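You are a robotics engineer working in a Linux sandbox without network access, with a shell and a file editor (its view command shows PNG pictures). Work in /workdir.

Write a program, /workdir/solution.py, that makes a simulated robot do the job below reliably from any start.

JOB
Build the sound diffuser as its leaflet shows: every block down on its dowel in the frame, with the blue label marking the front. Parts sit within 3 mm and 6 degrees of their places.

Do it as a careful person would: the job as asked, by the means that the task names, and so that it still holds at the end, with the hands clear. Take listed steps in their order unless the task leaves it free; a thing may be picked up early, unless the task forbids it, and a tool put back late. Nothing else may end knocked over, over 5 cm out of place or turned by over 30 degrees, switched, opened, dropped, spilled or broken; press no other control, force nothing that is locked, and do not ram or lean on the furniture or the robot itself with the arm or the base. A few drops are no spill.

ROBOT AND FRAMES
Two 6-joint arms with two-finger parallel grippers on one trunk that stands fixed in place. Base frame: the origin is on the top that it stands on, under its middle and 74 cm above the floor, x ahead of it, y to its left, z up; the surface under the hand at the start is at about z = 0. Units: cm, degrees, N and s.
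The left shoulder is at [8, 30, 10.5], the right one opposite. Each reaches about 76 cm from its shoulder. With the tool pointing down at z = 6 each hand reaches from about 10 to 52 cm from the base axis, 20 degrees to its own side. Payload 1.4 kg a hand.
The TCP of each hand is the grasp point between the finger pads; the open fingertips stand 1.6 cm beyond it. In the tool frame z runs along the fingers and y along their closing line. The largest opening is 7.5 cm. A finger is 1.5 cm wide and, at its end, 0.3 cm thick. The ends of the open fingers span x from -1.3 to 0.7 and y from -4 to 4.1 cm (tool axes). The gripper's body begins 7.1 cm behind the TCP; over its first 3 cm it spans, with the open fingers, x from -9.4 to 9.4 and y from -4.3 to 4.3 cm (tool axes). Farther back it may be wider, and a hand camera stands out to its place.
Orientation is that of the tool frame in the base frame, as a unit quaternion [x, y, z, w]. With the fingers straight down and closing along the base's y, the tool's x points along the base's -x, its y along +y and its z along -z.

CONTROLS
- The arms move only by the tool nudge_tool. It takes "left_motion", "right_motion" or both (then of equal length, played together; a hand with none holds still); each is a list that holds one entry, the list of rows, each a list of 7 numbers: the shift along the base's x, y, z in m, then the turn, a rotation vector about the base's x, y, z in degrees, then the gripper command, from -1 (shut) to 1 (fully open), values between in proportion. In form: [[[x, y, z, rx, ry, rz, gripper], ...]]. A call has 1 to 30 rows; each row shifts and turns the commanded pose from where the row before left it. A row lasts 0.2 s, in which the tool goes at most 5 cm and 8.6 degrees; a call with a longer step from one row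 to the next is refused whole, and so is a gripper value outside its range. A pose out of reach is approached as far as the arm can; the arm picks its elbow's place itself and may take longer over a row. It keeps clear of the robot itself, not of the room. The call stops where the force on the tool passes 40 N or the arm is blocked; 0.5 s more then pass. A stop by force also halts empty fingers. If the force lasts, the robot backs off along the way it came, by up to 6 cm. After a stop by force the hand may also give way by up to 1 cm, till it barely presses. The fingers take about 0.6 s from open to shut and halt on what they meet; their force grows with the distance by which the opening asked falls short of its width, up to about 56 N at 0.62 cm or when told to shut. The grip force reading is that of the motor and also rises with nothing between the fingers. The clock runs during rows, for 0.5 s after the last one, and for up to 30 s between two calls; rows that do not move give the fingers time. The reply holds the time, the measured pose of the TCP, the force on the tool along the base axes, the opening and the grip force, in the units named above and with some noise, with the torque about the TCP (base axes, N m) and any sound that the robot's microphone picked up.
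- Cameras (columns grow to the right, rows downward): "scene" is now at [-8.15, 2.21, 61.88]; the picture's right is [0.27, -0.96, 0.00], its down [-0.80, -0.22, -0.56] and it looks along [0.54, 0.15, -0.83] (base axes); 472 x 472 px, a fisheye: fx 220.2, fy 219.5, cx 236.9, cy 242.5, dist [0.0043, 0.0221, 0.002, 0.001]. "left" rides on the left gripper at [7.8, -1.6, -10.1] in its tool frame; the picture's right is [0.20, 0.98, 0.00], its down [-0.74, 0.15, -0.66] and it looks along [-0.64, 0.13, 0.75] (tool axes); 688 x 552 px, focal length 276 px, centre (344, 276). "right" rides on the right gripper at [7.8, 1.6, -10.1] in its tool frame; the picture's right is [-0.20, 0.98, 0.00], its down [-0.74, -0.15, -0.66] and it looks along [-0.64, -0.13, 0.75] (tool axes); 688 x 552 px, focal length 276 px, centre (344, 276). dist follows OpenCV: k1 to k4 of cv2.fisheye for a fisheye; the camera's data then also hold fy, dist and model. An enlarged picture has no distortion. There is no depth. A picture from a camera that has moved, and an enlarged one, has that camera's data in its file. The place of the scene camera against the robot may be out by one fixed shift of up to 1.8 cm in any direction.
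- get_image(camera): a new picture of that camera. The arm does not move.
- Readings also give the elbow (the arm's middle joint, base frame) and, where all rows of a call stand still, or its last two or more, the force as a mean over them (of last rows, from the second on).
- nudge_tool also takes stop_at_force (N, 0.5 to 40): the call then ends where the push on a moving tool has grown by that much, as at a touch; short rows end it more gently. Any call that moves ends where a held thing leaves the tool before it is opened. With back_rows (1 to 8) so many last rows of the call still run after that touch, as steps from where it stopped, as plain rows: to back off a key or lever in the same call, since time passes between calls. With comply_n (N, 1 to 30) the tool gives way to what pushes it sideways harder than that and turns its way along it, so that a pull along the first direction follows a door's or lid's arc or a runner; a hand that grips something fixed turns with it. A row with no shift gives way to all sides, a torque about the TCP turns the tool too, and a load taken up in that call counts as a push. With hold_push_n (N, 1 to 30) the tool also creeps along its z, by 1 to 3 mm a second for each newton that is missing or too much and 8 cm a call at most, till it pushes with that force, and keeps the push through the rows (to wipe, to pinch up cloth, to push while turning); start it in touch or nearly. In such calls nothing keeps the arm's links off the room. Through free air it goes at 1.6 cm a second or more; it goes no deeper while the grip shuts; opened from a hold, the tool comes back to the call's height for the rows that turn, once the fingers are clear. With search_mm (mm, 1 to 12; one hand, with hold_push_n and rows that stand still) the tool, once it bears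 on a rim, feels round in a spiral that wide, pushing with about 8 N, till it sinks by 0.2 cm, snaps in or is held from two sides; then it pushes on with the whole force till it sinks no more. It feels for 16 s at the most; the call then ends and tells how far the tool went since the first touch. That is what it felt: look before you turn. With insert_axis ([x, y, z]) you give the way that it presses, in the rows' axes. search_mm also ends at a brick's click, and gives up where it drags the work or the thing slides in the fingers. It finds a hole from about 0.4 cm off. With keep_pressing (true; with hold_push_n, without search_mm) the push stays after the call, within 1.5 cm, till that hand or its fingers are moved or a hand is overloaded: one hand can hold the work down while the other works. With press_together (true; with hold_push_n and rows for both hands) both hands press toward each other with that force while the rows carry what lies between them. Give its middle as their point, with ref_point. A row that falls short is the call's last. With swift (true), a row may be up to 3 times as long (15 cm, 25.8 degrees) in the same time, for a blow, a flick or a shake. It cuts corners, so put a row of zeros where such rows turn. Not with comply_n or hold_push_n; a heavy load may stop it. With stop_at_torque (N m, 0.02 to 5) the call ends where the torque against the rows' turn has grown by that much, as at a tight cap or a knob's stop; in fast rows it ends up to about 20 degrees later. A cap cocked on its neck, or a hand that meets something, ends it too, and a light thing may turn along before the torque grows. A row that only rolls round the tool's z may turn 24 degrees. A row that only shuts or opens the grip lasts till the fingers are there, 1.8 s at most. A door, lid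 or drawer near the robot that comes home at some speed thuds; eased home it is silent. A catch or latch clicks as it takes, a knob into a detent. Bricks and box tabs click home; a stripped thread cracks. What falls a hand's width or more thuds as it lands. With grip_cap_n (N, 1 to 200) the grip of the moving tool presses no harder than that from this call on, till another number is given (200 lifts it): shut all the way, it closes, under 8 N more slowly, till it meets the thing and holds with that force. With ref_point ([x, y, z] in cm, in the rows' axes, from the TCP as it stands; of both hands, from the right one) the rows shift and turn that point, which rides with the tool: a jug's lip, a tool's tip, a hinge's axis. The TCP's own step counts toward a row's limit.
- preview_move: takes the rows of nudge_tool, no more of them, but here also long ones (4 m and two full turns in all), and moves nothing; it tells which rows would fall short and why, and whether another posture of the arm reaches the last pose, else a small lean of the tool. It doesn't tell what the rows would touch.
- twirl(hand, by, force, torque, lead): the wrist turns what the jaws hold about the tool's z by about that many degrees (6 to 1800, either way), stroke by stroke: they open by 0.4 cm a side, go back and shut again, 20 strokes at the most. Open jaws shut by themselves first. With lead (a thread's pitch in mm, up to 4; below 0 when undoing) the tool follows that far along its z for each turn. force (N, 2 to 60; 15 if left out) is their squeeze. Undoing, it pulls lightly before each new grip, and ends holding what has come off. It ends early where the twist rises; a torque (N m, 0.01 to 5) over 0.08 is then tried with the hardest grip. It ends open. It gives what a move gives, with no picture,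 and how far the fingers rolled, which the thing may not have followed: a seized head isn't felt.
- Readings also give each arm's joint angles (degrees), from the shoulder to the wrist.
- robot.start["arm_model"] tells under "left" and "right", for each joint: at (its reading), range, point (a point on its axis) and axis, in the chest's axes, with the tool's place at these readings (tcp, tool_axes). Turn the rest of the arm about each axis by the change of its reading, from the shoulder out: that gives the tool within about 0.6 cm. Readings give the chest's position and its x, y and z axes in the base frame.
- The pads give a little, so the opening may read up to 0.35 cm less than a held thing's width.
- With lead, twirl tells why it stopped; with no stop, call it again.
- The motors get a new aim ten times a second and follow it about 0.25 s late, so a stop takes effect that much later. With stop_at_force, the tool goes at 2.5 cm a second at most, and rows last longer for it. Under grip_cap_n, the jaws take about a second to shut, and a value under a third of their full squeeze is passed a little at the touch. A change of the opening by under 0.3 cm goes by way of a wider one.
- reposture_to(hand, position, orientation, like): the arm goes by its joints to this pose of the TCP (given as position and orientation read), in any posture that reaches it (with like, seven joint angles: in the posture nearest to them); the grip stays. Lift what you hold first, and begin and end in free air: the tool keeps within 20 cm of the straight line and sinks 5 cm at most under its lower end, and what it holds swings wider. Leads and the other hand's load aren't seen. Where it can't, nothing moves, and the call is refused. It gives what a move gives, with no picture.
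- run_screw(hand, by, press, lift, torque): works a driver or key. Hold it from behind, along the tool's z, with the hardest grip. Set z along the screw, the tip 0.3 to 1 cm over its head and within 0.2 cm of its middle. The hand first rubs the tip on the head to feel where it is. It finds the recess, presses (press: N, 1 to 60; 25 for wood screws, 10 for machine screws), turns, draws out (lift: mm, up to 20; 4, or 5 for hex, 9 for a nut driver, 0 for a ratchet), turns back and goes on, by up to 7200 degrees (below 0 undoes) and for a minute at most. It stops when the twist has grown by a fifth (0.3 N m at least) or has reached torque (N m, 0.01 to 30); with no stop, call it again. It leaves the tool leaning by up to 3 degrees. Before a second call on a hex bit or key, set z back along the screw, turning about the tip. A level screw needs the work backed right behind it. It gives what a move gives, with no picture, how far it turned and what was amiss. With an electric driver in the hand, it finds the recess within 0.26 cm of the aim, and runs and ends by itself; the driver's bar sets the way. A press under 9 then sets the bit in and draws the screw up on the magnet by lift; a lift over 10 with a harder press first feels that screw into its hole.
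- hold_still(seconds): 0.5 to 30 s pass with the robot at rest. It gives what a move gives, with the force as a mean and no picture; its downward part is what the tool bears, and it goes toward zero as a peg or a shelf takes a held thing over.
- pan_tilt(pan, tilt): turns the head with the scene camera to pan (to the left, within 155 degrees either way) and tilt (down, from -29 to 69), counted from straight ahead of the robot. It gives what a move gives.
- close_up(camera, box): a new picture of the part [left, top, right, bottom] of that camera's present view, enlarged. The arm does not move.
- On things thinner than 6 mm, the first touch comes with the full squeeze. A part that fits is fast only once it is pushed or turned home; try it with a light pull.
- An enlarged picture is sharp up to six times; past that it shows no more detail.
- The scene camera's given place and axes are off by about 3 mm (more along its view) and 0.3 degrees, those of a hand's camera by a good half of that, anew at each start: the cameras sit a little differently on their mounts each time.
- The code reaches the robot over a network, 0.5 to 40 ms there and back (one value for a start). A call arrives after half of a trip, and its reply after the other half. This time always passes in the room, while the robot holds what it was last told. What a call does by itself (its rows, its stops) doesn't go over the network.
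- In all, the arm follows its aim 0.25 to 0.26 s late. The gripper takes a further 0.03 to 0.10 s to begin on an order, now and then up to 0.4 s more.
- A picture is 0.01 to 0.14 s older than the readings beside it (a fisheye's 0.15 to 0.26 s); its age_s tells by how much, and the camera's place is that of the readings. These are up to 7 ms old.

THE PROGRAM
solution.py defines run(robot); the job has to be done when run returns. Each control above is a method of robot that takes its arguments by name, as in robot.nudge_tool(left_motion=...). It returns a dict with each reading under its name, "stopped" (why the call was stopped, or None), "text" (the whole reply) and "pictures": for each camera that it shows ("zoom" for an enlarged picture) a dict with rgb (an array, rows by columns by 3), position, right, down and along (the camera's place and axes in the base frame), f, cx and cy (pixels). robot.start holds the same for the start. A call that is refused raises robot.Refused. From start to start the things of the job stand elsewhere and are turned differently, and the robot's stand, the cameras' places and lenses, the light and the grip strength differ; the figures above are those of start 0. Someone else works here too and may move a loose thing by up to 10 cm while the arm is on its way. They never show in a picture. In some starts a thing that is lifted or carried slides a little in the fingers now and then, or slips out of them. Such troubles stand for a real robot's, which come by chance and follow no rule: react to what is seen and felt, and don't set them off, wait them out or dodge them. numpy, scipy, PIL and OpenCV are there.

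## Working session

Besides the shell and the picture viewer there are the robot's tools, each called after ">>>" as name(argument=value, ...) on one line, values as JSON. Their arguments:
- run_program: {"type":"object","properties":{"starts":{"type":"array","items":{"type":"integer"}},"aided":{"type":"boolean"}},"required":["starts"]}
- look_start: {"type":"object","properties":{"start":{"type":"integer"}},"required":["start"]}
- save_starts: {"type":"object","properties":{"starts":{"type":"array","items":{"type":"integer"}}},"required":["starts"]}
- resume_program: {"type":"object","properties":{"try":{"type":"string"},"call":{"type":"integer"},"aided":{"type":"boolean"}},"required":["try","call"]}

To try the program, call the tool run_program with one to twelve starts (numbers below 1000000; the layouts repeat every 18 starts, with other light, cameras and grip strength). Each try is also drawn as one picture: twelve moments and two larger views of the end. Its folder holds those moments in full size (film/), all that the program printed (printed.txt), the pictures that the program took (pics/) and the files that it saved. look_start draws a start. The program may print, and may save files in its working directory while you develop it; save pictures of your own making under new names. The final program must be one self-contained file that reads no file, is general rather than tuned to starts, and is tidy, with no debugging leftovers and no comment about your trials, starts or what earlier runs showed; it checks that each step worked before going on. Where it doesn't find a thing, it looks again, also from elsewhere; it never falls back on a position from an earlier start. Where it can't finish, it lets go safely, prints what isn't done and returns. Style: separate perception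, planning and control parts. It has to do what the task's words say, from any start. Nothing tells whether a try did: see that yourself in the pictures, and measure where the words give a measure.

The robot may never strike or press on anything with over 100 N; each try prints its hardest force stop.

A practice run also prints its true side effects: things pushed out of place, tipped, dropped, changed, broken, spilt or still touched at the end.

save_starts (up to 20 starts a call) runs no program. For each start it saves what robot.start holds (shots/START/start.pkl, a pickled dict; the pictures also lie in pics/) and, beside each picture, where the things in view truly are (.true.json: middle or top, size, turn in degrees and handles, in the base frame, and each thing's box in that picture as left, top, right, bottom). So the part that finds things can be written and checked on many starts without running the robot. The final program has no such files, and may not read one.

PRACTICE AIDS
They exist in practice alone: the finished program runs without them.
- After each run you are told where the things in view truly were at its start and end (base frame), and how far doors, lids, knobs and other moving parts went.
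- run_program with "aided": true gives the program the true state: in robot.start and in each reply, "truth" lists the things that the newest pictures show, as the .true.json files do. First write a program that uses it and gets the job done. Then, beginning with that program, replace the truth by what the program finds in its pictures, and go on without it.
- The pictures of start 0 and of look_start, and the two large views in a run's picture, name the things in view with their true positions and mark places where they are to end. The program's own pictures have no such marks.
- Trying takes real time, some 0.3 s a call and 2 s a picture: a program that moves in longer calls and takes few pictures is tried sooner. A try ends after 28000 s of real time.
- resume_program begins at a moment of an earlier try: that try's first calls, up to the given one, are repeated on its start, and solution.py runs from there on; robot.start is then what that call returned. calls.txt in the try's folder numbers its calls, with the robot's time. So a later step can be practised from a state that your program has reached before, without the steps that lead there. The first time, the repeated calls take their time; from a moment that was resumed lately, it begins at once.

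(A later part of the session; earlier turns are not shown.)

```bash
cd /workdir; cat src/h_job.py
```

```text
# ======================================================================================
# The job
# ======================================================================================

class Stuck(Exception):
    """The job can't be finished."""


class Scout:
    """Keeps the world up to date, with the head's camera and, where that falls short, with those of the hands."""

    def __init__(self, head, hands, planner):
        self.head, self.hands, self.planner, self.world = head, hands, planner, planner.world
        self.random = np.random.default_rng(0)
        self.unfound = 0        # blocks that the last search did not find

    def overview(self, points=None, tile=0.62):
        """A view from the head, with the arms masked out."""
        view = self.head.look(points, tile)
        for hand in self.hands.values():
            for box in hand.model.boxes(hand.joints) + ([hand.held.box] if hand.load else []):
                view.paint(view.usable, box.corners(), 0)
        return view

    def surroundings(self, radius=45.0):
        angles = np.radians(np.arange(0, 360, 20))
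        ring = self.world.frame[:3, 3] + radius * np.c_[0.6 * np.cos(angles), np.sin(angles), 0 * angles]
        return np.vstack([ring, ring + [0, 0, max(HEIGHTS)]])

    def close_views(self, points, count):
        """Views from the hands, one after the other, that between them show as many of the points as they can."""
        for _ in range(count):
            found = self.planner.viewpoint(points, self.random) if len(points) else None
            if not found:
                return
            arm, tool, seen = found
            hand, points = self.hands[arm], points[~seen]
            for other in self.hands.values():
                if other is not hand:
                    other.park()
            hand.grip = 0.0 if hand.load else OPENINGS[0]
            hand.travel(tool)
            yield hand.look()

    def face_frame(self):
        """Turns the head to the frame, and returns its view."""
        pans = [0, 35, -35, 70, -70, 0]
        while pans:
            pan = pans.pop(0)
            self.head.face(pan)
            view = self.overview()
            frame = find_frame(view, self.world)
            if frame is not None:
                towards = frame[:3, 3] - view.eye
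                bearing = np.degrees(np.arctan2(towards[1], towards[0]))
                if abs(bearing - pan) < 8 or not pans:
                    self.world.frame = self.head.level(view, frame)
                    return view
                pans[0] = bearing
        raise Stuck("the frame is not to be found")

    def study_leaflet(self):
        world, reading = self.world, {}
        corners = apply(world.leaflet.panel, np.c_[1.3 * world.leaflet.scale * OUTER * SQUARE_CORNERS, np.zeros(4)])
        for view in itertools.chain([self.overview(corners)], *(self.close_views(corners, 2) for _ in range(3))):
            reading.update(read_leaflet(view, world.leaflet, world.loose_boxes()))
            world.pattern = pattern_from(reading)
            if world.pattern:
                return
        raise Stuck("the leaflet can't be read")

    def survey(self):
        """Finds the frame, the leaflet and the blocks that are in plain view."""
        world, view = self.world, self.face_frame()
        world.leaflet = find_leaflet(view) or find_leaflet(self.overview(self.surroundings(60) + [0, 0, 8], 0.5))
        if not world.leaflet:
            raise Stuck("the leaflet is not to be found")
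        world.room = Room(view, world.bases, [])
        find_standing_blocks(view, world)
        world.room = Room(view, world.bases, world.boxes() + [world.leaflet.box])
        dev('blocks', len(world.loose), world.frame[:2, 3], yaw_of(world.frame), np.sort([b.q for b in world.loose])[:3])  # DEV
        return view

    def look_at_frame(self):
        """Follows the frame, and notes which blocks sit in it."""
        world = self.world
        for attempt in range(3):
            view = self.overview(Box(world.frame @ flat_pose(0, 0, 5), np.r_[OUTER + 1, 5]).corners())
            before = world.frame
            if not track_frame(view, world):
                track_frame(self.overview(self.surroundings()), world)
            elif alike(before, world.frame, 1.5, 8) or attempt:
                break
        else:
            raise Stuck("the frame is not to be found")
        track_cells(view, world)
        return view

    def review(self):
        """Checks all that is known against new pictures, and searches for what is no longer where it was."""
        world, frame_view = self.world, self.look_at_frame()
        if world.loose:
            track_blocks(self.overview(np.vstack([box.corners() for box in world.loose_boxes()]), 1.0), world)
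        if len(world.lacking()) > self.unfound:
            self.search(frame_view)

    def start_afresh(self):
        self.world.loose = []
        self.search(self.look_at_frame())

    def search(self, frame_view):
        """Looks for the blocks that are lacking: from the head, then from the hands."""
        world, overview = self.world, self.overview(self.surroundings())
        find_standing_blocks(overview, world)
        for view in (frame_view, overview):
            find_fallen_blocks(view, world, self.random)
        self.search_closely(overview, True)

    def search_closely(self, overview, fallen):
        world = self.world
        for view in self.close_views(hiding_places(overview, world), 8) if world.lacking() else ():
            find_standing_blocks(view, world)
            if fallen:
                find_fallen_blocks(view, world, self.random)
            dev('hand search', world.lacking())  # DEV
            if not world.lacking():
                break
        self.unfound = len(world.lacking())


class Job:
    MAX_STEPS, MAX_SETBACKS_IN_A_ROW = 75, 12

    def __init__(self, robot):
        arms = [ArmModel(robot.start, hand) for hand in ("left", "right")]
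        self.world = World(np.array([arm.base for arm in arms]))
        self.planner = Planner(self.world, arms)
        self.hands = {arm: Hand(robot, arm, self.planner) for arm in arms}
        self.scout = Scout(Head(robot), self.hands, self.planner)

    def attempt(self, action, *arguments):
        """Returns what the action returns; after a setback None, with the hands withdrawn."""
        try:
            return action(*arguments)
        except Setback as setback:
            print(f"Looking again: {setback}.")
            dev('SETBACK', setback)  # DEV
            for hand in self.hands.values():
                hand.withdraw()
            return None

    def park(self):
        for hand in self.hands.values():
            hand.park()

    def free_hands(self):
        for arm, hand in self.hands.items():
            if hand.load:
                move = self.planner.put_away(arm, hand.held, hand.tool, hand.source)
                if move is None:
                    raise Stuck("there is no place to put a block down")
                self.carry_out(move)

    def prepare(self):
        for hand in self.hands.values():
            hand.follow([hand.model.tool(joints) for joints in np.linspace(hand.joints, hand.model.parked, 30)], rest=0)
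        view = self.scout.survey()
        for hand in self.hands.values():
            self.attempt(hand.calibrate)
            self.attempt(hand.park)
        self.scout.study_leaflet()
        self.attempt(self.scout.search_closely, view, False)
        self.world.room = Room(view, self.world.bases, self.world.boxes() + [self.world.leaflet.box])

    def carry_out(self, step):
        hand, tool = self.hands[step.arm], step.start if isinstance(step, Push) else step.block.pose @ step.grasp
        dev('STEP', type(step).__name__, hand.hand, NAMES[step.block.kind], step.block.middle, round(lean_of(step.block.pose)), getattr(step, 'cell', 0), 'cost', round(step.cost, 1), 'tilt', round(180 - lean_of(tool)), 'z', tool[2, 3].round(1))  # DEV
        try:
            if isinstance(step, Push):
                hand.push(step)
                return
            if not hand.load:
                hand.take(step)
            tool = step.target @ step.grasp
            if step.cell:
                hand.insert(step)
            else:
                hand.put_down(step.target)
        except Setback:
            self.planner.setbacks.append((step.arm, tool))
            raise

    def advance(self):
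        """Looks at the table and takes one step. Returns whether it saw the diffuser complete."""
        self.free_hands()
        self.park()
        self.scout.review()
        self.park()
        kind = next((kind for kind in KINDS if self.world.open_cells(kind)), None)
        if kind is None:
            return True
        step = self.planner.next_step(kind)
        if step is None:
            self.scout.start_afresh()
            self.park()
            step = self.planner.next_step(kind)
        if step is None:
            raise Stuck(f"no further {NAMES[kind]} block can be found and gripped")
        self.carry_out(step)
        return False

    def build(self):
        self.prepare()
        setbacks = 0
        for _ in range(self.MAX_STEPS):
            done = self.attempt(self.advance)
            if done:
                return
            setbacks = setbacks + 1 if done is None else 0
            if setbacks > self.MAX_SETBACKS_IN_A_ROW:
                break
        raise Stuck("too many steps went wrong")

    def give_up(self, reason):
        """Lets go of what the hands hold, on whatever is below them, and tells what isn't done."""
        for hand in self.hands.values():
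            if hand.load:
                self.attempt(hand.sink, hand.tool[2, 3])
                hand.release(RELEASE_OPENING)
        if self.world.room:
            self.attempt(self.park)
        print(f"Not done: {reason}; {len(CELLS) - len(self.world.seated)} of the blocks are not in the frame.")


def run(robot):
    job = Job(robot)
    try:
        job.build()
    except (Stuck, Setback, robot.Refused) as reason:
        job.give_up(reason)
    else:
        print("The diffuser is complete.")
```

```bash
cd /workdir; sed -n 1,380p src/d_see.py
```

```text
# ======================================================================================
# Perception
# ======================================================================================

TABLE_COLOUR = np.array([84.0, 96.0, 82.0])
EDGE_DIRECTIONS = 12
HOLE_CONTRAST = 0.02


def camera_pose(picture):
    axes = np.array([picture["right"], picture["down"], picture["along"]]).T
    return pose(Rotation.from_matrix(axes).as_matrix(), picture["position"])


def colour_gain(rgb):
    """Factors that take a camera's colour cast and brightness out, judged by the green table top."""
    pixels = cv2.blur(rgb, (5, 5)).reshape(-1, 3).astype(float)
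    green = (pixels[:, 1] > 35) & (pixels[:, 1] ** 2 > 1.2 * pixels[:, 0] * pixels[:, 2])
    green &= (pixels[:, 1] > 0.98 * pixels[:, 0]) & (pixels[:, 1] > 0.98 * pixels[:, 2])
    return TABLE_COLOUR / np.median(pixels[green], axis=0) if green.sum() > 500 else np.ones(3)


def stitch(pictures):
    """One picture out of enlarged ones that were taken from the same place."""
    f = float(np.mean([p["f"] for p in pictures]))
    low = np.min([np.array([-p["cx"], -p["cy"]]) / p["f"] for p in pictures], axis=0)
    high = np.max([(np.array(p["rgb"].shape[1::-1]) - [p["cx"], p["cy"]]) / p["f"] for p in pictures], axis=0)
    size, centre, total = tuple(int(v) for v in (high - low) * f), -low * f, 0
    for p in pictures:
        rows, columns = (np.minimum(np.arange(n), np.arange(n)[::-1]) for n in p["rgb"].shape[:2])
        weight = np.minimum.outer(rows, columns)[..., None].astype(np.float32) ** 2
        scale = f / p["f"]
        warp = np.c_[scale * np.eye(2), centre - 0.5 - scale * (np.array([p["cx"], p["cy"]]) - 0.5)]
        total = total + cv2.warpAffine(np.dstack([p["rgb"] * weight, weight]), warp, size)
    rgb = np.rint(total[..., :3] / (total[..., 3:] + 1e-6)).astype(np.uint8)
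    return {**pictures[0], "f": f, "cx": centre[0], "cy": centre[1], "rgb": rgb, "covered": total[..., 3] > 4}


class View:
    """A pinhole picture with its camera, its edges and its colours."""

    def __init__(self, picture, where, gain):
        self.rgb, self.pose, self.gain = picture["rgb"], where, gain
        self.f, self.centre = picture["f"], np.array([picture["cx"], picture["cy"]]) - 0.5
        self.size = np.array(self.rgb.shape[1::-1])
        self.usable = np.zeros(self.rgb.shape[:2], np.uint8)
        self.usable[3:-3, 3:-3] = 1
        self.usable &= picture.get("covered", True)

    @property
    def eye(self):
        return self.pose[:3, 3]

    def reduced(self, factor):
        """The same view with fewer pixels."""
        if factor > 0.8:
            return self
        rgb, usable = (cv2.resize(image, None, fx=factor, fy=factor, interpolation=cv2.INTER_AREA)
                       for image in (self.rgb, self.usable))
        cx, cy = factor * (self.centre + 0.5)
        return View({"rgb": rgb, "f": factor * self.f, "cx": cx, "cy": cy, "covered": usable}, self.pose, self.gain)

    def project(self, points):
        local = (points - self.eye) @ self.pose[:3, :3]
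        return local[..., :2] / np.maximum(local[..., 2:], 0.3) * self.f + self.centre

    def rays(self, pixels):
        flat = (np.asarray(pixels, float) - self.centre) / self.f
        return np.concatenate([flat, np.ones_like(flat[..., :1])], axis=-1) @ self.pose[:3, :3].T

    def on_plane(self, pixels, height):
        rays = self.rays(pixels)
        return self.eye + rays * (height - self.eye[2]) / np.minimum(rays[..., 2:], -0.05)

    def lookup(self, image, pixels, layer=None):
        index = np.clip(np.rint(pixels), 0, self.size - 1).astype(int)
        return image[index[..., 1], index[..., 0]] if layer is None else image[layer, index[..., 1], index[..., 0]]

    def paint(self, image, corners, value, grow=0):
        """Fills the outline of a convex body."""
        outline = cv2.convexHull(np.rint(np.clip(self.project(corners), -2e4, 2e4)).astype(np.int32))
        cv2.fillConvexPoly(image, outline, value)
        if grow:
            cv2.polylines(image, [outline], True, value, 2 * grow)

    def from_above(self, image, grid, height):
        """The image sampled at a grid of x, y positions on a level plane."""
        pixels = self.project(np.dstack([grid, np.full(grid.shape[:2], height)]))
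        return cv2.remap(image.astype(np.float32), pixels.astype(np.float32), None, cv2.INTER_LINEAR)

    def sees(self, points, blockers=(), grow=0.1):
        visible = self.lookup(self.usable, self.project(points)) > 0
        for box in blockers:
            visible[visible] = ~box.hides(self.eye, points[visible], grow)
        return visible

    @cached_property
    def gradients(self):
        """Colour gradients along x and y, and the contrast that counts as clear at each pixel."""
        smooth = cv2.GaussianBlur(self.rgb.astype(np.float32), (0, 0), 0.9)
        clear = 0.35 * np.sqrt(cv2.blur(smooth.max(axis=2), (7, 7)) + 10)
        return cv2.Sobel(smooth, -1, 1, 0) / 8, cv2.Sobel(smooth, -1, 0, 1) / 8, clear

    @cached_property
    def edge_layers(self):
        """For each direction of a line, how clearly such a line passes near each pixel."""
        gx, gy, clear = self.gradients
        xx, xy, yy = (gx * gx).sum(axis=2), (gx * gy).sum(axis=2), (gy * gy).sum(axis=2)
        layers = []
        for angle in np.arange(EDGE_DIRECTIONS) * np.pi / EDGE_DIRECTIONS:
            c, s = float(np.cos(angle)), float(np.sin(angle))
            along = np.abs(c * c * xx + 2 * c * s * xy + s * s * yy)
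            contrast = np.maximum(np.sqrt(np.abs(xx + yy - along)) - 2.5 * np.sqrt(along) - 1, 0)
            layers.append(cv2.GaussianBlur(contrast / (contrast + clear), (0, 0), 1.3))
        return np.array(layers)

    def edges_across(self, pixels, normals, reach, stretch):
        """Offsets and weights of the edges that cross each pixel's normal, judged over a stretch of them."""
        steps = np.arange(-reach - 1, reach + 2)
        line = pixels[:, None] + normals[:, None] * steps[:, None]
        side, count = (normals[:, ::-1] * [1.8, -1.8])[:, None], int(np.clip(stretch / 2.5, 1, 5))
        gx, gy, clear = (np.mean([cv2.remap(image, (line + k * side).astype(np.float32), None, cv2.INTER_CUBIC,
                                            borderMode=cv2.BORDER_REPLICATE) for k in range(-count, count + 1)], axis=0)
                         for image in self.gradients)
        nx, ny = normals.T[:, :, None, None]
        across, along = np.linalg.norm(gx * nx + gy * ny, axis=2), np.linalg.norm(gy * nx - gx * ny, axis=2)
        before, here, after = across[:, :-2], across[:, 1:-1], across[:, 2:]
        contrast = np.maximum(here - 2 * along[:, 1:-1] - 0.5 / count ** 0.5, 0) * ((here > before) & (here >= after))
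        fraction = 0.5 * (before - after) / np.minimum(before - 2 * here + after, -1e-6)
        return steps[1:-1] + np.clip(fraction, -0.5, 0.5), contrast / (contrast + clear[:, 1:-1] / count ** 0.5)

    @cached_property
    def colours(self):
        """The colour class of each pixel."""
        smooth = cv2.GaussianBlur(self.rgb.astype(np.float32), (0, 0), 1.2) * self.gain.astype(np.float32)
        red, green, blue = cv2.split(smooth + 3)
        warm, yellow = np.log(red / green), np.log(green / blue)
        return np.select([(yellow < -0.2) & (warm < -0.1) & (blue > 45),
                          (warm > 0.4) & (yellow > 0.7 * warm),
                          (warm > 0.4) | ((warm > 0.28) & (yellow < 0.5 * warm)),
                          (warm > 0.07) & (yellow > 0.22) & (red > 50),
                          (warm < -0.055) & (yellow > 0.03) & (green > 33),
                          green < 100,
                          yellow < 0.22], [BLUE, ORANGE, RED, CREAM, GREEN, BLACK, WHITE], OTHER).astype(np.uint8)


@dataclass
class Fit:
    pose: np.ndarray
    points: np.ndarray      # those on the shape's edges that are in view
    matched: np.ndarray     # which of them lie on an edge of the picture

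    @property
    def count(self):
        return len(self.points)

    @property
    def support(self):
        return self.matched.sum() / max(self.count, 1)


def align_edges(offsets, weights, jacobian, spread, state, search):
    """The change of pose that brings most edge points onto edges, and how well each then lies."""
    starts, widths = [np.zeros(6)], (1.6, 1.2, 1.0, 0.8, 0.8)
    if search:
        reach = offsets.shape[1] // 2
        near = cv2.GaussianBlur(cv2.dilate(weights.astype(np.float32), np.ones((1, 3))), (9, 1), 1.5)
        some = np.arange(0, len(jacobian), 1 + len(jacobian) // 300)
        random = np.random.default_rng(0)
        trials = random.normal(size=(3000, 6)) * spread * random.uniform(0.4, 1.3, (3000, 1)) - state
        index = np.clip(np.rint(trials @ jacobian[some].T).astype(int) + reach, 0, 2 * reach)
        starts += list(trials[np.argsort(-near[some, index].sum(axis=1))[:8]])
        widths = (3, 3, 2.5, 2, 2, 1.5, 1.5, 1.2)
    strongest = np.argsort(-weights, axis=1)[:, :8]
    offsets, weights = np.take_along_axis(offsets, strongest, 1), np.take_along_axis(weights, strongest, 1)
    results = []
    for change in starts:
        for width in widths:
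            match = weights * np.exp(-0.5 * ((offsets - (jacobian @ change)[:, None]) / width) ** 2)
            total = match.sum(axis=1)
            trust = total / (total + 0.15) / (2 * width ** 2)
            target = (match * offsets).sum(axis=1) / (total + 1e-9)
            change = np.linalg.solve(jacobian.T @ (jacobian * trust[:, None]) + np.diag(spread ** -2.0),
                                     jacobian.T @ (trust * target) - state / spread ** 2)
        results.append((change, match.max(axis=1)))
    return max(results, key=lambda r: r[1].sum() - 0.5 * np.sum(((state + r[0]) / spread) ** 2))


def fit_pose(view, shape, guess, spread, blockers=(), pivot=None, search=True):
    """Fits a shape's edges to a picture. Spread is the guess's error along and about the pivot's axes."""
    spread, state = np.asarray(spread, float), np.zeros(6)
    pivot = pose(position=guess[:3, 3]) if pivot is None else pivot
    relative = inverse(pivot) @ guess

    def placed(values):
        return pivot @ pose(turn(values[3:]), values[:3]) @ relative

    for wide in (True, False, False) if search else (False, False):
        where = placed(state)
        points, visible = shape.seen_from(apply(inverse(where), view.eye))
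        visible[visible] = view.sees(apply(where, points[visible]), blockers)
        points = points[visible]
        if len(points) < 12:
            return Fit(guess, np.zeros((0, 3)), np.zeros(0, bool))
        pixels = view.project(apply(where, points))
        along = view.project(apply(where, points + EDGE_SPACING * shape.tangents[visible])) - pixels
        normals = unit(along)[:, ::-1] * [-1, 1]
        jacobian = np.array([((view.project(apply(placed(state + step), points)) - pixels) * normals).sum(axis=1)
                             for step in 1e-3 * np.eye(6)]).T * 1e3
        reach = int(np.clip(3 * np.median(np.linalg.norm(jacobian * spread, axis=1)), 5, 90)) if wide else 5
        edges = view.edges_across(pixels, normals, reach, np.median(np.linalg.norm(along, axis=1)))
        change, match = align_edges(*edges, jacobian, spread, state, wide)
        state = state + change
    return Fit(placed(state), apply(placed(state), points), match > 0.22)


def colour_share(view, block, blockers=()):
    """How much of the block's visible surface has its colour, and how much of its near side is visible."""
    points, normals = face_points(np.linspace(-0.8, 0.8, 5))
    points = apply(block.pose, points * block.box.half)
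    area = np.prod(block.box.half) / (np.abs(normals) @ block.box.half)
    weight = area * np.maximum((unit(view.eye - points) * (normals @ block.pose[:3, :3].T)).sum(axis=1), 0)
    visible = weight * view.sees(points, blockers)
    right = view.lookup(view.colours, view.project(points)) == block.kind
    return float((visible * right).sum() / (visible.sum() + 1e-9)), float(visible.sum() / weight.sum())


# ---- the frame and the leaflet -------------------------------------------------------

GRID_STEP, GRID_CORNER = 0.5, np.array([-10.0, -90.0])
GRID = GRID_CORNER + GRID_STEP * np.dstack(np.meshgrid(np.arange(200), np.arange(380)))


def find_frame(view, world):
    """The frame's pose: a rectangle of pale wood with a blue label on one long side, and its blocks so far."""
    patch = GRID_STEP * np.dstack(np.meshgrid(np.arange(-36, 37), np.arange(-36, 37)))
    kinds = {cell: world.pattern[cell] for cell in world.seated}
    wood = view.from_above(np.isin(view.colours, (CREAM, BLUE, *kinds.values())), GRID, RIM)
    label = view.from_above(view.colours == BLUE, GRID, RIM)
    tops = {kind: view.from_above(view.colours == kind, GRID, FLOOR + HEIGHTS[kind]) for kind in set(kinds.values())}
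    guesses = []
    for yaw in range(0, 360, 4):
        local = patch @ turn([0, 0, yaw])[:2, :2]
        beyond = (np.abs(local) - OUTER).max(axis=2)
        inside, around = beyond < 0, (beyond > 0.3) & (beyond < 2.5)
        front = (np.abs(local - LABEL[:2]) < [LABEL_HALF, 1.2]).all(axis=2)
        score = cv2.filter2D(wood, -1, inside / inside.sum() - around / around.sum())
        score += cv2.filter2D(label, -1, 0.5 * front / front.sum())
        for kind, top in tops.items():
            cells = sum((np.abs(local - cell_centre(cell)) < 1.5).all(axis=2) for cell in kinds if kinds[cell] == kind)
            score += cv2.filter2D(top, -1, 0.5 * cells / cells.sum())
        _, best, _, (column, row) = cv2.minMaxLoc(score)
        guesses.append((best, flat_pose(*GRID[row, column], 0, yaw)))
    guess = max(guesses, key=lambda g: g[0])[1]
    fit = max((fit_pose(view, frame_shape(world.seated), guess @ flat_pose(0, 0, 0, yaw), [0.7, 0.7, 0.5, 0.2, 0.2, 3])
               for yaw in ((0, 180) if world.seated else (0,))), key=lambda f: f.support + label_share(view, f.pose))
    return fit.pose if fit.support > 0.5 and (world.seated or label_share(view, fit.pose) > 0.15) else None


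def label_share(view, frame):
    points = apply(frame, LABEL + np.linspace([-3, 0, 0], [3, 0, 0], 25))
    return np.mean(view.lookup(view.colours, view.project(points)) == BLUE)


def panel_shape(scale):
    """The lines of the leaflet's drawing from above."""
    half = PITCH * np.array([COLUMNS, ROWS]) / 2
    lines = [([x, -half[1], 0], [x, half[1], 0]) for x in np.linspace(-half[0], half[0], COLUMNS + 1)]
    lines += [([-half[0], y, 0], [half[0], y, 0]) for y in np.linspace(-half[1], half[1], ROWS + 1)]
    edges = [(*(scale * np.array(line)), np.zeros((2, 3))) for line in lines]
    return Shape.of(edges + ring_edges(scale * OUTER * SQUARE_CORNERS, 0), [])


def guess_panels(view, scale):
    """Poses at which a drawing of this scale would show its wooden border on the paper, the likeliest first."""
    ring = np.vstack([np.linspace(a, b, 9)[1:-1] for a, b in zip(SQUARE_CORNERS, np.roll(SQUARE_CORNERS, 1, axis=0))])
    flat = [ring * (OUTER + INNER) / 2, ring * (OUTER + 0.7), np.array([cell_centre(cell) for cell in CELLS])]
    dark = np.isin(view.colours, (ORANGE, RED, BLACK))
    blue = cv2.blur(view.rgb[..., 2], (3, 3)).astype(np.float32)
    stride = max(2, round(view.f / 250))
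    mixed = np.minimum(*(cv2.blur(mask.astype(np.float32), (25 * stride, 25 * stride))
                         for mask in (view.colours == RED, view.colours == CREAM)))
    rays = unit(view.rays(np.argwhere(mixed[::stride, ::stride] > 0.08)[:, ::-1] * stride))
    guesses = []
    for heading, distance in itertools.product(range(-32, 33, 8), scale * np.geomspace(110, 200, 11)):
        rotation = turn([0, 0, heading - 90]) @ turn([62, 0, 0])
        centres = view.eye + distance * np.vstack([rays, view.pose[:3, 2]])
        border, paper, cells = (view.project(centres[:, None] + scale * points @ rotation[:, :2].T) for points in flat)
        framed = (view.lookup(blue, paper) > 1.4 * view.lookup(blue, border)) & ~view.lookup(dark, border)
        score = framed.mean(axis=1) + np.minimum(view.lookup(dark, cells).mean(axis=1), 0.7)
        guesses.append((score.max(), pose(rotation, centres[score.argmax()])))
    return [guess for _, guess in sorted(guesses, key=lambda g: -g[0])]


def find_leaflet(view):
    """The leaflet, found by its drawing from above and by where the paper meets the table; else None."""
    scale = 0.5
    fit = max((fit_pose(view, panel_shape(scale), guess, [0.3, 0.3, 2, 4, 4, 1.5],
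                        pivot=pose(axes_along(guess[:3, 3] - view.eye), guess[:3, 3]))
               for guess in guess_panels(view, scale)[:8]), key=lambda f: f.support)
    if fit.support < 0.6:
        return None
    xs, ys = np.arange(-45, 45, 0.2), np.arange(-12, 0, 0.1)
    grid = np.dstack([*np.meshgrid(xs, ys), np.zeros((len(ys), len(xs)))])
    sheet = view.lookup(cv2.blur(view.rgb, (3, 3)), view.project(apply(fit.pose, grid)))
    beside = np.abs(np.abs(grid[..., 0]) - scale * OUTER[0] - 0.4) < 0.2
    paper = (sheet > 0.75 * np.median(sheet[beside & (grid[..., 1] > -4)], axis=0)).all(axis=2).astype(np.uint8)
    _, labels = cv2.connectedComponents(cv2.morphologyEx(paper, cv2.MORPH_CLOSE, np.ones((5, 75))))
    paper = labels == np.bincount(labels[beside & (paper > 0)], minlength=1).argmax()
    columns = np.flatnonzero(paper[ys > -5].mean(axis=0) > 0.3)
    runs = np.split(columns, np.flatnonzero(np.diff(columns) > 30) + 1)
    columns = min(runs, key=lambda run: np.abs(xs[run]).min())
    left, right, foot = xs[columns[0]], xs[columns[-1]], np.median(ys[paper.argmax(axis=0)[columns]])
    middle = apply(fit.pose, [(left + right) / 2, foot, 0])
    factor = (view.eye[2] - 0.3) / (view.eye[2] - middle[2])
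    rotation = fit.pose[:3, :3]
    box = Box(pose(rotation, view.eye + factor * (middle - view.eye)) @ flat_pose(0, 14, -5),
              np.array([factor * (right - left) / 2 + 1, 16, 5]))
    return Leaflet(pose(rotation, view.eye + factor * (fit.pose[:3, 3] - view.eye)), factor * scale, box)


def read_leaflet(view, leaflet, blockers):
    """The kind of block drawn in each cell that is in view, and whether the label is drawn at the bottom."""
    fit = fit_pose(view, panel_shape(leaflet.scale), leaflet.panel, [0.7, 0.7, 0.7, 2, 2, 2], blockers)
    if fit.support < 0.6:
        return {}
    patch = np.array([[*point, 0] for point in itertools.product(np.linspace(-1, 1, 7), repeat=2)])
    smooth = cv2.blur(view.rgb, (3, 3))

    def colours(middle, half):
        points = apply(fit.pose, leaflet.scale * (np.r_[middle, 0] + patch * np.r_[half, 0]))
        return view.lookup(smooth, view.project(points[view.sees(points, blockers, grow=0.3)])) * view.gain + 3

    reading = {}
    wood = np.median(np.vstack([colours([side * (OUTER[0] + INNER[0]) / 2, 0], [0.2, 7]) for side in (-1, 1)]), axis=0)
    for cell in CELLS:
        samples = colours(cell_centre(cell), [1.3, 1.3])
        if len(samples) >= 10:
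            red, green, blue = np.median(samples, axis=0)
            if red / green > 1.17 * wood[0] / wood[1]:
                reading[cell] = ORANGE if np.log(green / blue) > 0.7 * np.log(red / green) else RED
            else:
                reading[cell] = CREAM if green > 0.75 * wood[1] else BLACK
    for side in (1, -1):
        samples = colours(side * LABEL[:2], [LABEL_HALF - 0.3, 0.3])
        if np.sum(samples[:, 2] > 1.15 * samples[:, 0]) >= 5:
            reading["label below"] = side > 0
    return reading


def pattern_from(reading):
    """The kind of block for each cell of the frame, once the reading is whole and fits the kit; else None."""
    kinds = [reading.get(cell) for cell in CELLS]
    if "label below" not in reading or any(kinds.count(kind) != len(CELLS) // len(KINDS) for kind in KINDS):
        return None
    return dict(zip(CELLS, kinds if reading["label below"] else kinds[::-1]))


class Room:
    """Distances from the table's edges, where the walls are, and from the other things that lie on it."""
    CLUTTER_HEIGHT = 3.0

    def __init__(self, view, bases, known):
        green = cv2.morphologyEx((view.colours == GREEN).astype(np.uint8), cv2.MORPH_OPEN, np.ones((7, 7)))
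        plan = (view.from_above(green, GRID, 0.0) > 0.5).astype(np.uint8)
        _, labels, stats, _ = cv2.connectedComponentsWithStats(plan)
        table = np.zeros_like(plan)
        around_arms = ((bases[:, None, :2] + [22, 12] * SQUARE_CORNERS - GRID_CORNER) / GRID_STEP).astype(np.int32)
        top = np.vstack([np.argwhere(plan & (stats[labels, 4] > 150))[:, ::-1].astype(np.int32), *around_arms])
        cv2.fillConvexPoly(table, cv2.convexHull(top), 1)
        strange = view.usable & (view.colours != GREEN)
        for box in known:
            view.paint(strange, box.corners(), 0, grow=6)
        strange = cv2.morphologyEx(strange, cv2.MORPH_OPEN, np.ones((9, 9)))
        free = (view.from_above(strange, GRID, 1.0) < 0.5).astype(np.uint8) | (1 - table)
        self.to_edge, self.to_clutter = (GRID_STEP * cv2.distanceTransform(image, cv2.DIST_L2, 5)
                                         for image in (table, free))

    def distances(self, points):
```

```bash
cd /workdir; sed -n 381,700p src/d_see.py
```

```text
        index = np.rint((points[..., :2] - GRID_CORNER) / GRID_STEP).astype(int)
        column, row = np.moveaxis(np.clip(index, 0, np.array(GRID.shape[1::-1]) - 1), -1, 0)
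        above = np.maximum(points[..., 2] - self.CLUTTER_HEIGHT, 0)
        return self.to_edge[row, column], np.hypot(self.to_clutter[row, column], above)


def hiding_places(view, world):
    """Places where nothing in the view speaks against a lacking block; repeated, where some of its colour shows."""
    points = np.c_[GRID[::2, ::2].reshape(-1, 2), np.full(GRID[::2, ::2, 0].size, 2.0)]
    to_bases = np.linalg.norm(points[:, None] - world.bases, axis=2).min(axis=1)
    points = points[world.in_work_area(points) & (points[:, 0] > 6) & (to_bases > 7)]
    points = points[np.min([box.distance(points) for box in world.boxes()], axis=0) > 1.6]
    samples = points[:, None] + CORNER_SIGNS * [1.0, 1.0, 0.6]
    shown = view.sees(samples, world.boxes())
    coloured = np.isin(view.lookup(view.colours, view.project(samples)), world.lacking())
    possible = (shown & ~coloured).sum(axis=1) < 3
    return np.repeat(points, possible * (1 + 2 * (shown & coloured).sum(axis=1)), axis=0)


# ---- loose blocks --------------------------------------------------------------------

ON_TABLE = np.array([0.25, 0.25, 0.05, 0.1, 0.1, 5])     # error of a guess at a block that rests flat on the table
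ANYHOW = np.array([0.4, 0.4, 0.4, 5, 5, 5])              # and at one that may rest in any way


class Backdrop:
    """How the known things appear in a view, so that a search can heed what they hide and what they explain."""

    def __init__(self, view, world):
        self.view = view
        self.depth = np.full(view.usable.shape, np.inf, np.float32)
        self.kinds, faces = np.full_like(view.usable, OTHER), np.zeros_like(view.usable)
        kinds = ([OTHER] * (1 + len(frame_boxes())) + [world.pattern[cell] for cell in world.seated]
                 + [block.kind for block in world.loose])
        for number, (box, kind) in enumerate(zip([world.leaflet.box] + world.boxes(), kinds)):
            covered = np.zeros_like(faces)
            view.paint(covered, box.corners(), 1)
            pixels = np.argwhere(covered)
            depth, axis = box.entry(view.eye, unit(view.rays(pixels[:, ::-1])))
            nearer = depth < self.depth[tuple(pixels.T)]
            where = tuple(pixels[nearer].T)
            self.depth[where], self.kinds[where], faces[where] = depth[nearer], kind, 1 + 3 * number + axis[nearer]
        self.novelty = np.where(cv2.morphologyEx(faces, cv2.MORPH_GRADIENT, np.ones((5, 5))) > 0, 0.35, 1.0)

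    def unexplained(self, kind, width):
        """Pixels amid patches of a block's colour that no known block accounts for."""
        known = cv2.dilate((self.kinds == kind).astype(np.uint8), np.ones((3, 3)))
        patches = ((self.view.colours == kind) & (self.view.usable > known)).astype(np.float32)
        return np.argwhere(cv2.blur(patches, (width, width)) > 0.2)[:, ::-1]

    def shows(self, points, pixels):
        distance = np.linalg.norm(points - self.view.eye, axis=-1)
        return self.view.lookup(self.view.usable, pixels) * (distance < self.view.lookup(self.depth, pixels) + 0.5)

    def score(self, kind, rotations, centres):
        """How well a block matches the edges and colours in each of these poses."""
        view, half, axes = self.view, block_box(kind, None).half, rotations.transpose(0, 2, 1)
        points, normals = face_points((-0.6, 0.6))
        towards = (unit(view.eye - centres)[:, None] @ rotations)[:, 0]
        points = centres[:, None] + (points * half) @ axes
        pixels = view.project(points)
        weight = np.maximum(towards @ normals.T, 0)
        shown = weight * self.shows(points, pixels)
        colour = (shown * (view.lookup(view.colours, pixels) == kind)).sum(axis=1) / (shown + 0.1 * weight).sum(axis=1)
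        likely = colour > 0.45
        ends = (centres[likely, None] + (CORNER_SIGNS * half) @ axes[likely])[:, BOX_EDGES]
        points = ends[:, :, :1] + (ends[:, :, 1:] - ends[:, :, :1]) * np.array([0.15, 0.38, 0.62, 0.85])[:, None]
        pixels = view.project(points)
        run = pixels[:, :, -1] - pixels[:, :, 0]
        layer = np.rint(np.arctan2(run[..., 1], run[..., 0]) * EDGE_DIRECTIONS / np.pi).astype(int) % EDGE_DIRECTIONS
        facing = (towards[likely, None] * CORNER_SIGNS[BOX_EDGES].mean(axis=1)).max(axis=2) > 0
        shown = facing[..., None] * self.shows(points, pixels)
        edges = shown * view.lookup(view.edge_layers, pixels, layer[..., None]) * view.lookup(self.novelty, pixels)
        scores = np.zeros(len(centres))
        scores[likely] = colour[likely] * edges.sum(axis=(1, 2)) / (shown.sum(axis=(1, 2)) + 4)
        return scores


def distinct_guesses(scores, rotations, centres, count, distance):
    chosen = []
    for index in np.argsort(-scores)[:3000]:
        if scores[index] < 0.08 or len(chosen) == count:
            break
        if not chosen or np.linalg.norm(centres[chosen] - centres[index], axis=1).min() > distance:
            chosen.append(index)
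    return [pose(rotations[index], centres[index]) for index in chosen]


def guess_standing(backdrop, world, kind):
    """The likeliest poses of further blocks of one kind that stand on the table."""
    view = backdrop.view
    stride = max(2, round(view.f / view.eye[2] / 3.5))
    pixels = backdrop.unexplained(kind, 9 * stride)
    pixels = pixels[(pixels % stride == 0).all(axis=1)]
    places = np.vstack([view.on_plane(pixels, part * HEIGHTS[kind]) * [1, 1, 0.5 / part] for part in (0.5, 1)])
    places = places[np.unique(np.rint(places / 0.3), axis=0, return_index=True)[1]]
    places = places[world.in_work_area(places)]
    rotations = [np.tile(turn([0, 0, yaw]), (len(places), 1, 1)) for yaw in range(0, 90, 9)]
    scores = np.concatenate([backdrop.score(kind, part, places) for part in rotations])
    return distinct_guesses(scores, np.concatenate(rotations), np.tile(places, (len(rotations), 1)),
                            2 * world.missing(kind) + 3, 1.2)


def random_attitudes(random, count):
    """Attitudes of a fallen block: mostly with a face or an edge level."""
    pitch = np.choose(random.integers(4, size=count), [0, 90, *np.degrees(np.arccos(random.random((2, count))))])
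    roll = random.uniform(-45, 45, count) * (random.random(count) < 0.4)
    return Rotation.from_euler("ZYZ", np.c_[random.uniform(0, 360, count), pitch, roll], degrees=True).as_matrix()


def guess_fallen(backdrops, world, kind, random):
    """The likeliest poses of a block that lies in any way: random poses, bred from a coarse view to a fine one."""
    view, half = backdrops[0].view, block_box(kind, None).half
    pixels = backdrops[0].unexplained(kind, 9)
    places = view.on_plane(pixels, 2.0)
    pixels = pixels[world.in_work_area(places) & (world.room.distances(view.on_plane(pixels, 1.0))[1] > 1)]
    if not len(pixels):
        return []
    count = int(np.clip(100 * len(pixels), 40000, 160000))
    rotations, pixels = random_attitudes(random, count), random.choice(pixels, count) + random.random((count, 2)) - 0.5
    highest = max(box.corners()[:, 2].max() for box in world.assembly()) + 0.3
    heights = np.abs(rotations[:, 2]) @ half + np.maximum(random.uniform(-0.4, 1, count), 0) * highest
    centres = view.on_plane(pixels, heights[:, None])
    scores = np.concatenate([backdrops[0].score(kind, rotations[first:first + 10000], centres[first:first + 10000])
                             for first in range(0, count, 10000)])
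    best = np.argsort(-scores)[:160]
    rotations, centres = rotations[best], centres[best]
    for backdrop, step in zip([backdrops[0]] * 2 + [backdrops[1]] * 4, (1.0, 0.7, 0.7, 0.5, 0.35, 0.25)):
        changes = step * random.normal(size=(50, 6)) * [0.3, 0.3, 0.3, 6, 6, 6] * (np.arange(50) > 0)[:, None]
        rotations = (Rotation.from_rotvec(changes[:, 3:], degrees=True).as_matrix() @ rotations[:, None])
        centres = centres[:, None] + changes[:, :3]
        scores = backdrop.score(kind, rotations.reshape(-1, 3, 3), centres.reshape(-1, 3)).reshape(len(best), -1)
        fittest = np.arange(len(best)), scores.argmax(axis=1)
        rotations, centres, scores = rotations[fittest], centres[fittest], scores[fittest]
    return distinct_guesses(scores, rotations, centres, 16, 0.7)


def judge_block(view, guess, spread, blockers):
    """The block fitted near a guess, and how well the picture bears it out (0 to 1)."""
    fit = fit_pose(view, block_shape(guess.kind), guess.pose, spread, blockers)
    block = replace(guess, pose=fit.pose)
    colour, _ = colour_share(view, block, blockers)
    return block, fit.support * min(1.0, colour / 0.85) * fit.count / (fit.count + 8)


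def is_stable(block, supports):
    """Whether the block's middle lies over the places where it touches the table and the other things."""
    points = block.box.surface(13)
    gaps = np.min([points[:, 2]] + [box.distance(points) for box in supports], axis=0)
    contacts = points[gaps < 0.4, :2].astype(np.float32)
    return len(contacts) > 0 and cv2.pointPolygonTest(cv2.convexHull(contacts), tuple(block.middle[:2]), True) > -0.1


def brought_to_rest(view, block, world):
    """The block shifted along the line of sight till it rests on what is under it; None if it can't."""
    supports, ray = world.boxes() + world.dowels() + [world.leaflet.box], block.middle - view.eye
    for part in sorted(np.linspace(-0.07, 0.07, 57), key=abs):
        shifted = replace(block, pose=pose(block.pose[:3, :3], block.middle + part * ray))
        gap = shifted.box.gap(supports)
        if -0.2 < min(gap, shifted.box.corners()[:, 2].min()) < 0.05:
            if shifted.on_table or gap > 0.6:
                return shifted.settled()
            if is_stable(shifted, supports):
                return shifted
    return None


def add_blocks(world, found, needed):
    for block, quality in sorted(found, key=lambda f: -f[1]):
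        if quality > needed and world.missing(block.kind) > 0 and world.has_room_for(block):
            world.loose.append(block if block.pose[2, 2] > 0 else block.reversed())
            world.loose[-1].q = quality  # DEV


def find_standing_blocks(view, world):
    """Adds the blocks that the world lacks and that stand on the table, the clearest first."""
    for needed in (0.72, 0.65, 0.6):
        if world.lacking():
            backdrop = Backdrop(view, world)
            add_blocks(world, [judge_block(view, Block(kind, guess), ON_TABLE, world.boxes())
                               for kind in set(world.lacking()) for guess in guess_standing(backdrop, world, kind)], needed)


def transparency(view, block, frame_fit):
    """How many of the frame's edges that the block would hide are there to be seen all the same (0 to 1)."""
    hidden = block.box.hides(view.eye, frame_fit.points, grow=-0.2)
    return frame_fit.matched[hidden].sum() / (hidden.sum() + 4)


def find_fallen_blocks(view, world, random):
    """Adds the blocks that the world lacks, however they have come to rest."""
    while world.lacking():
        count, found = len(world.loose), []
        backdrops = [Backdrop(view.reduced(density * view.eye[2] / view.f), world) for density in (5.5, 11)]
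        frame_fit = fit_pose(view, frame_shape(world.seated), world.frame, [0.3, 0.3, 0.2, 0.3, 0.3, 1], world.loose_boxes())
        for kind in set(world.lacking()):
            for guess in guess_standing(backdrops[1], world, kind):
                block, quality = judge_block(view, Block(kind, guess, False), ON_TABLE, world.boxes())
                found.append((block, quality + 0.05))
            for guess in guess_fallen(backdrops, world, kind, random):
                block, quality = judge_block(view, Block(kind, guess, False), ANYHOW, world.boxes())
                block = brought_to_rest(view, block, world) if quality > 0.45 else None
                if block:
                    spread = ON_TABLE if block.on_table else ANYHOW * [0.2, 0.2, 0.2, 0.5, 0.5, 0.5]
                    block, quality = judge_block(view, block, spread, world.boxes())
                    quality += 0.05 * block.on_table
                    found.append((block, quality - 0.25 * (1 - colour_share(view, block, world.boxes())[1])))
        found = [(block, quality - max(0, transparency(view, block, frame_fit) - 0.15)) for block, quality in found
                 if world.has_room_for(block)]
        dev('fallen', [(b.kind, b.middle.round(1).tolist(), round(lean_of(b.pose)), round(float(q), 2), round(float(transparency(view, b, frame_fit)), 2)) for b, q in sorted(found, key=lambda f: -f[1])[:3]])  # DEV
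        add_blocks(world, found, max([0.6] + [quality - 0.1 for _, quality in found]))
        if len(world.loose) == count:
            return


def track_frame(view, world):
    """Follows the frame to where it now is. Returns whether it was found."""
    fit = fit_pose(view, frame_shape(world.seated), world.frame, [0.3, 0.3, 0.01, 0.02, 0.02, 1.5], world.loose_boxes())
    frame = fit.pose if fit.support > 0.55 else find_frame(view, world)
    if frame is not None:
        dev('frame', round(fit.support, 2), difference(frame, world.frame)[[0, 1, 5]])  # DEV
        world.frame = flat_pose(*frame[:2, 3], 0, yaw_of(frame))
    return frame is not None


def track_cells(view, world):
    """Notes which blocks are down on their dowels, where their tops are in view. One that sits askew is loose."""
    for cell, kind in world.pattern.items():
        block, expected = Block(kind, world.frame @ seat(cell, kind)), cell in world.seated
        others = world.boxes(block)
        top = apply(block.pose, [[x, y, HEIGHTS[kind] / 2] for x in (-1.6, 0, 1.6) for y in (-1.6, 0, 1.6)])
        if not (expected or world.missing(kind)) or view.sees(top, others).mean() < 0.7:
            continue
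        seen, quality = judge_block(view, block, [0.04, 0.04, 0.5, 0.2, 0.2, 3], others)
        dev('seat', cell, round(quality, 2), difference(seen.pose, block.pose)[[2, 5]]) if cell in world.seated and (quality < .5 or not alike(seen.pose, block.pose, 0.2, 3)) or cell not in world.seated and quality > .4 else 0  # DEV
        world.seated.pop(cell, None)
        if quality > (0.4 if expected else 0.65) and alike(seen.pose, block.pose, 0.35, 5.5):
            world.fill(cell)
        elif quality > 0.65 and expected:
            world.loose.append(seen)


def track_blocks(view, world):
    """Forgets the blocks that are no longer where they were, and follows those that have shifted a little."""
    for block in list(world.loose):
        others = world.boxes(block)
        colour, visible = colour_share(view, block, others)
        if visible > 0.35:
            seen, quality = judge_block(view, block, ON_TABLE if block.on_table else 0.5 * ANYHOW, others)
            if quality < 0.42 and (visible > 0.75 or colour < 0.5):
                dev('lost', block.kind, block.middle, round(quality, 2), round(colour, 2), round(visible, 2))  # DEV
                world.loose.remove(block)
            elif block.on_table and quality > 0.6 and not alike(seen.pose, block.pose, 0.25, 5):
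                block.pose = seen.pose


def hole_contrast(view, block, end, blockers):
    """How clearly one end (1 or -1) of a block shows a round hole; None if that end is not well in view."""
    face = block.pose @ flat_pose(0, 0, end * HEIGHTS[block.kind] / 2)
    steps = np.linspace(-1.3, 1.3, 53)
    grid = np.dstack([*np.meshgrid(steps, steps), np.zeros((53, 53))])
    points = apply(face, grid)
    if end * unit(view.eye - face[:3, 3]) @ face[:3, 2] < 0.4 or not view.sees(points[12:41:4, 12:41:4], blockers).all():
        return None
    patch = np.log(cv2.GaussianBlur(view.lookup(cv2.blur(view.rgb, (3, 3)), view.project(points)).sum(axis=2) + 10.0,
                                    (0, 0), 1.2))
    gy, gx = np.gradient(patch - cv2.GaussianBlur(patch, (0, 0), 4))
    angles = np.radians(np.arange(0, 360, 15))
    circles = np.array(list(itertools.product(range(22, 31), range(22, 31), range(8, 12))))
    x, y = (np.rint(circles[:, [axis]] + circles[:, [2]] * part(angles)).astype(int)
            for axis, part in enumerate((np.cos, np.sin)))
    across = gx[y, x] * np.cos(angles) + gy[y, x] * np.sin(angles)
    along = np.abs(gy[y, x] * np.cos(angles) - gx[y, x] * np.sin(angles))
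    return float(np.max(np.percentile(across - along, 40, axis=1)))


def check_ends(view, block, blockers):
    """The block with its hole at the end where the view shows it to be."""
    top, bottom = (hole_contrast(view, block, end, blockers) for end in (1, -1))
    dev('hole', block.kind, top and round(100 * top, 1), bottom and round(100 * bottom, 1))  # DEV
    if top is not None:
        return replace(block.reversed() if top > HOLE_CONTRAST else block, ends_known=True)
    if bottom is not None and not block.ends_known:
        return replace(block if bottom > HOLE_CONTRAST else block.reversed(), ends_known=True)
    return block


# ---- the block between the fingers ---------------------------------------------------

GRIP_ERROR = np.array([0.1, 0.08, 0.1, 0.3, 0.3, 0.4])      # in the tool's axes
SLIDE = np.array([0.6, 0.1, 0.6, 0.7, 8, 0.7])


def find_held_block(view, block, pads, blockers, in_the_open):
    """The fit of a held block, and whether it has slid. The farther a slide, the clearer it has to show."""
    def merit(fit):
        change = difference(fit.pose @ inverse(block.pose) @ pads, pads)
        doubt = 0.2 * length(change[:3] * [1, 1, 0.2 if in_the_open and change[2] < 0 else 1])
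        return fit.support * min(1, fit.count / (0.7 * unmoved.count + 1)) - doubt - 0.012 * length(change[3:])

    shape = block_shape(block.kind)
    unmoved = best = fit_pose(view, shape, block.pose, GRIP_ERROR, blockers, pads, search=False)
    for angle, drop in itertools.product((0, 14, -14, 28, -28), (0, 1, 2)) if in_the_open else [(0, 0)]:
        if merit(best) < (0.95 - 0.012 * abs(angle) if in_the_open else 0.75):
            guess = raised(pads @ pose(turn([0, angle, 0])) @ inverse(pads) @ block.pose, -drop)
            best = max(best, fit_pose(view, shape, guess, SLIDE, blockers, pads), key=merit)
    slid = merit(best) > max(unmoved.support + 0.08, 0.4) and not alike(best.pose, unmoved.pose, 0.12, 1.5)
    return best if slid else unmoved, slid
```

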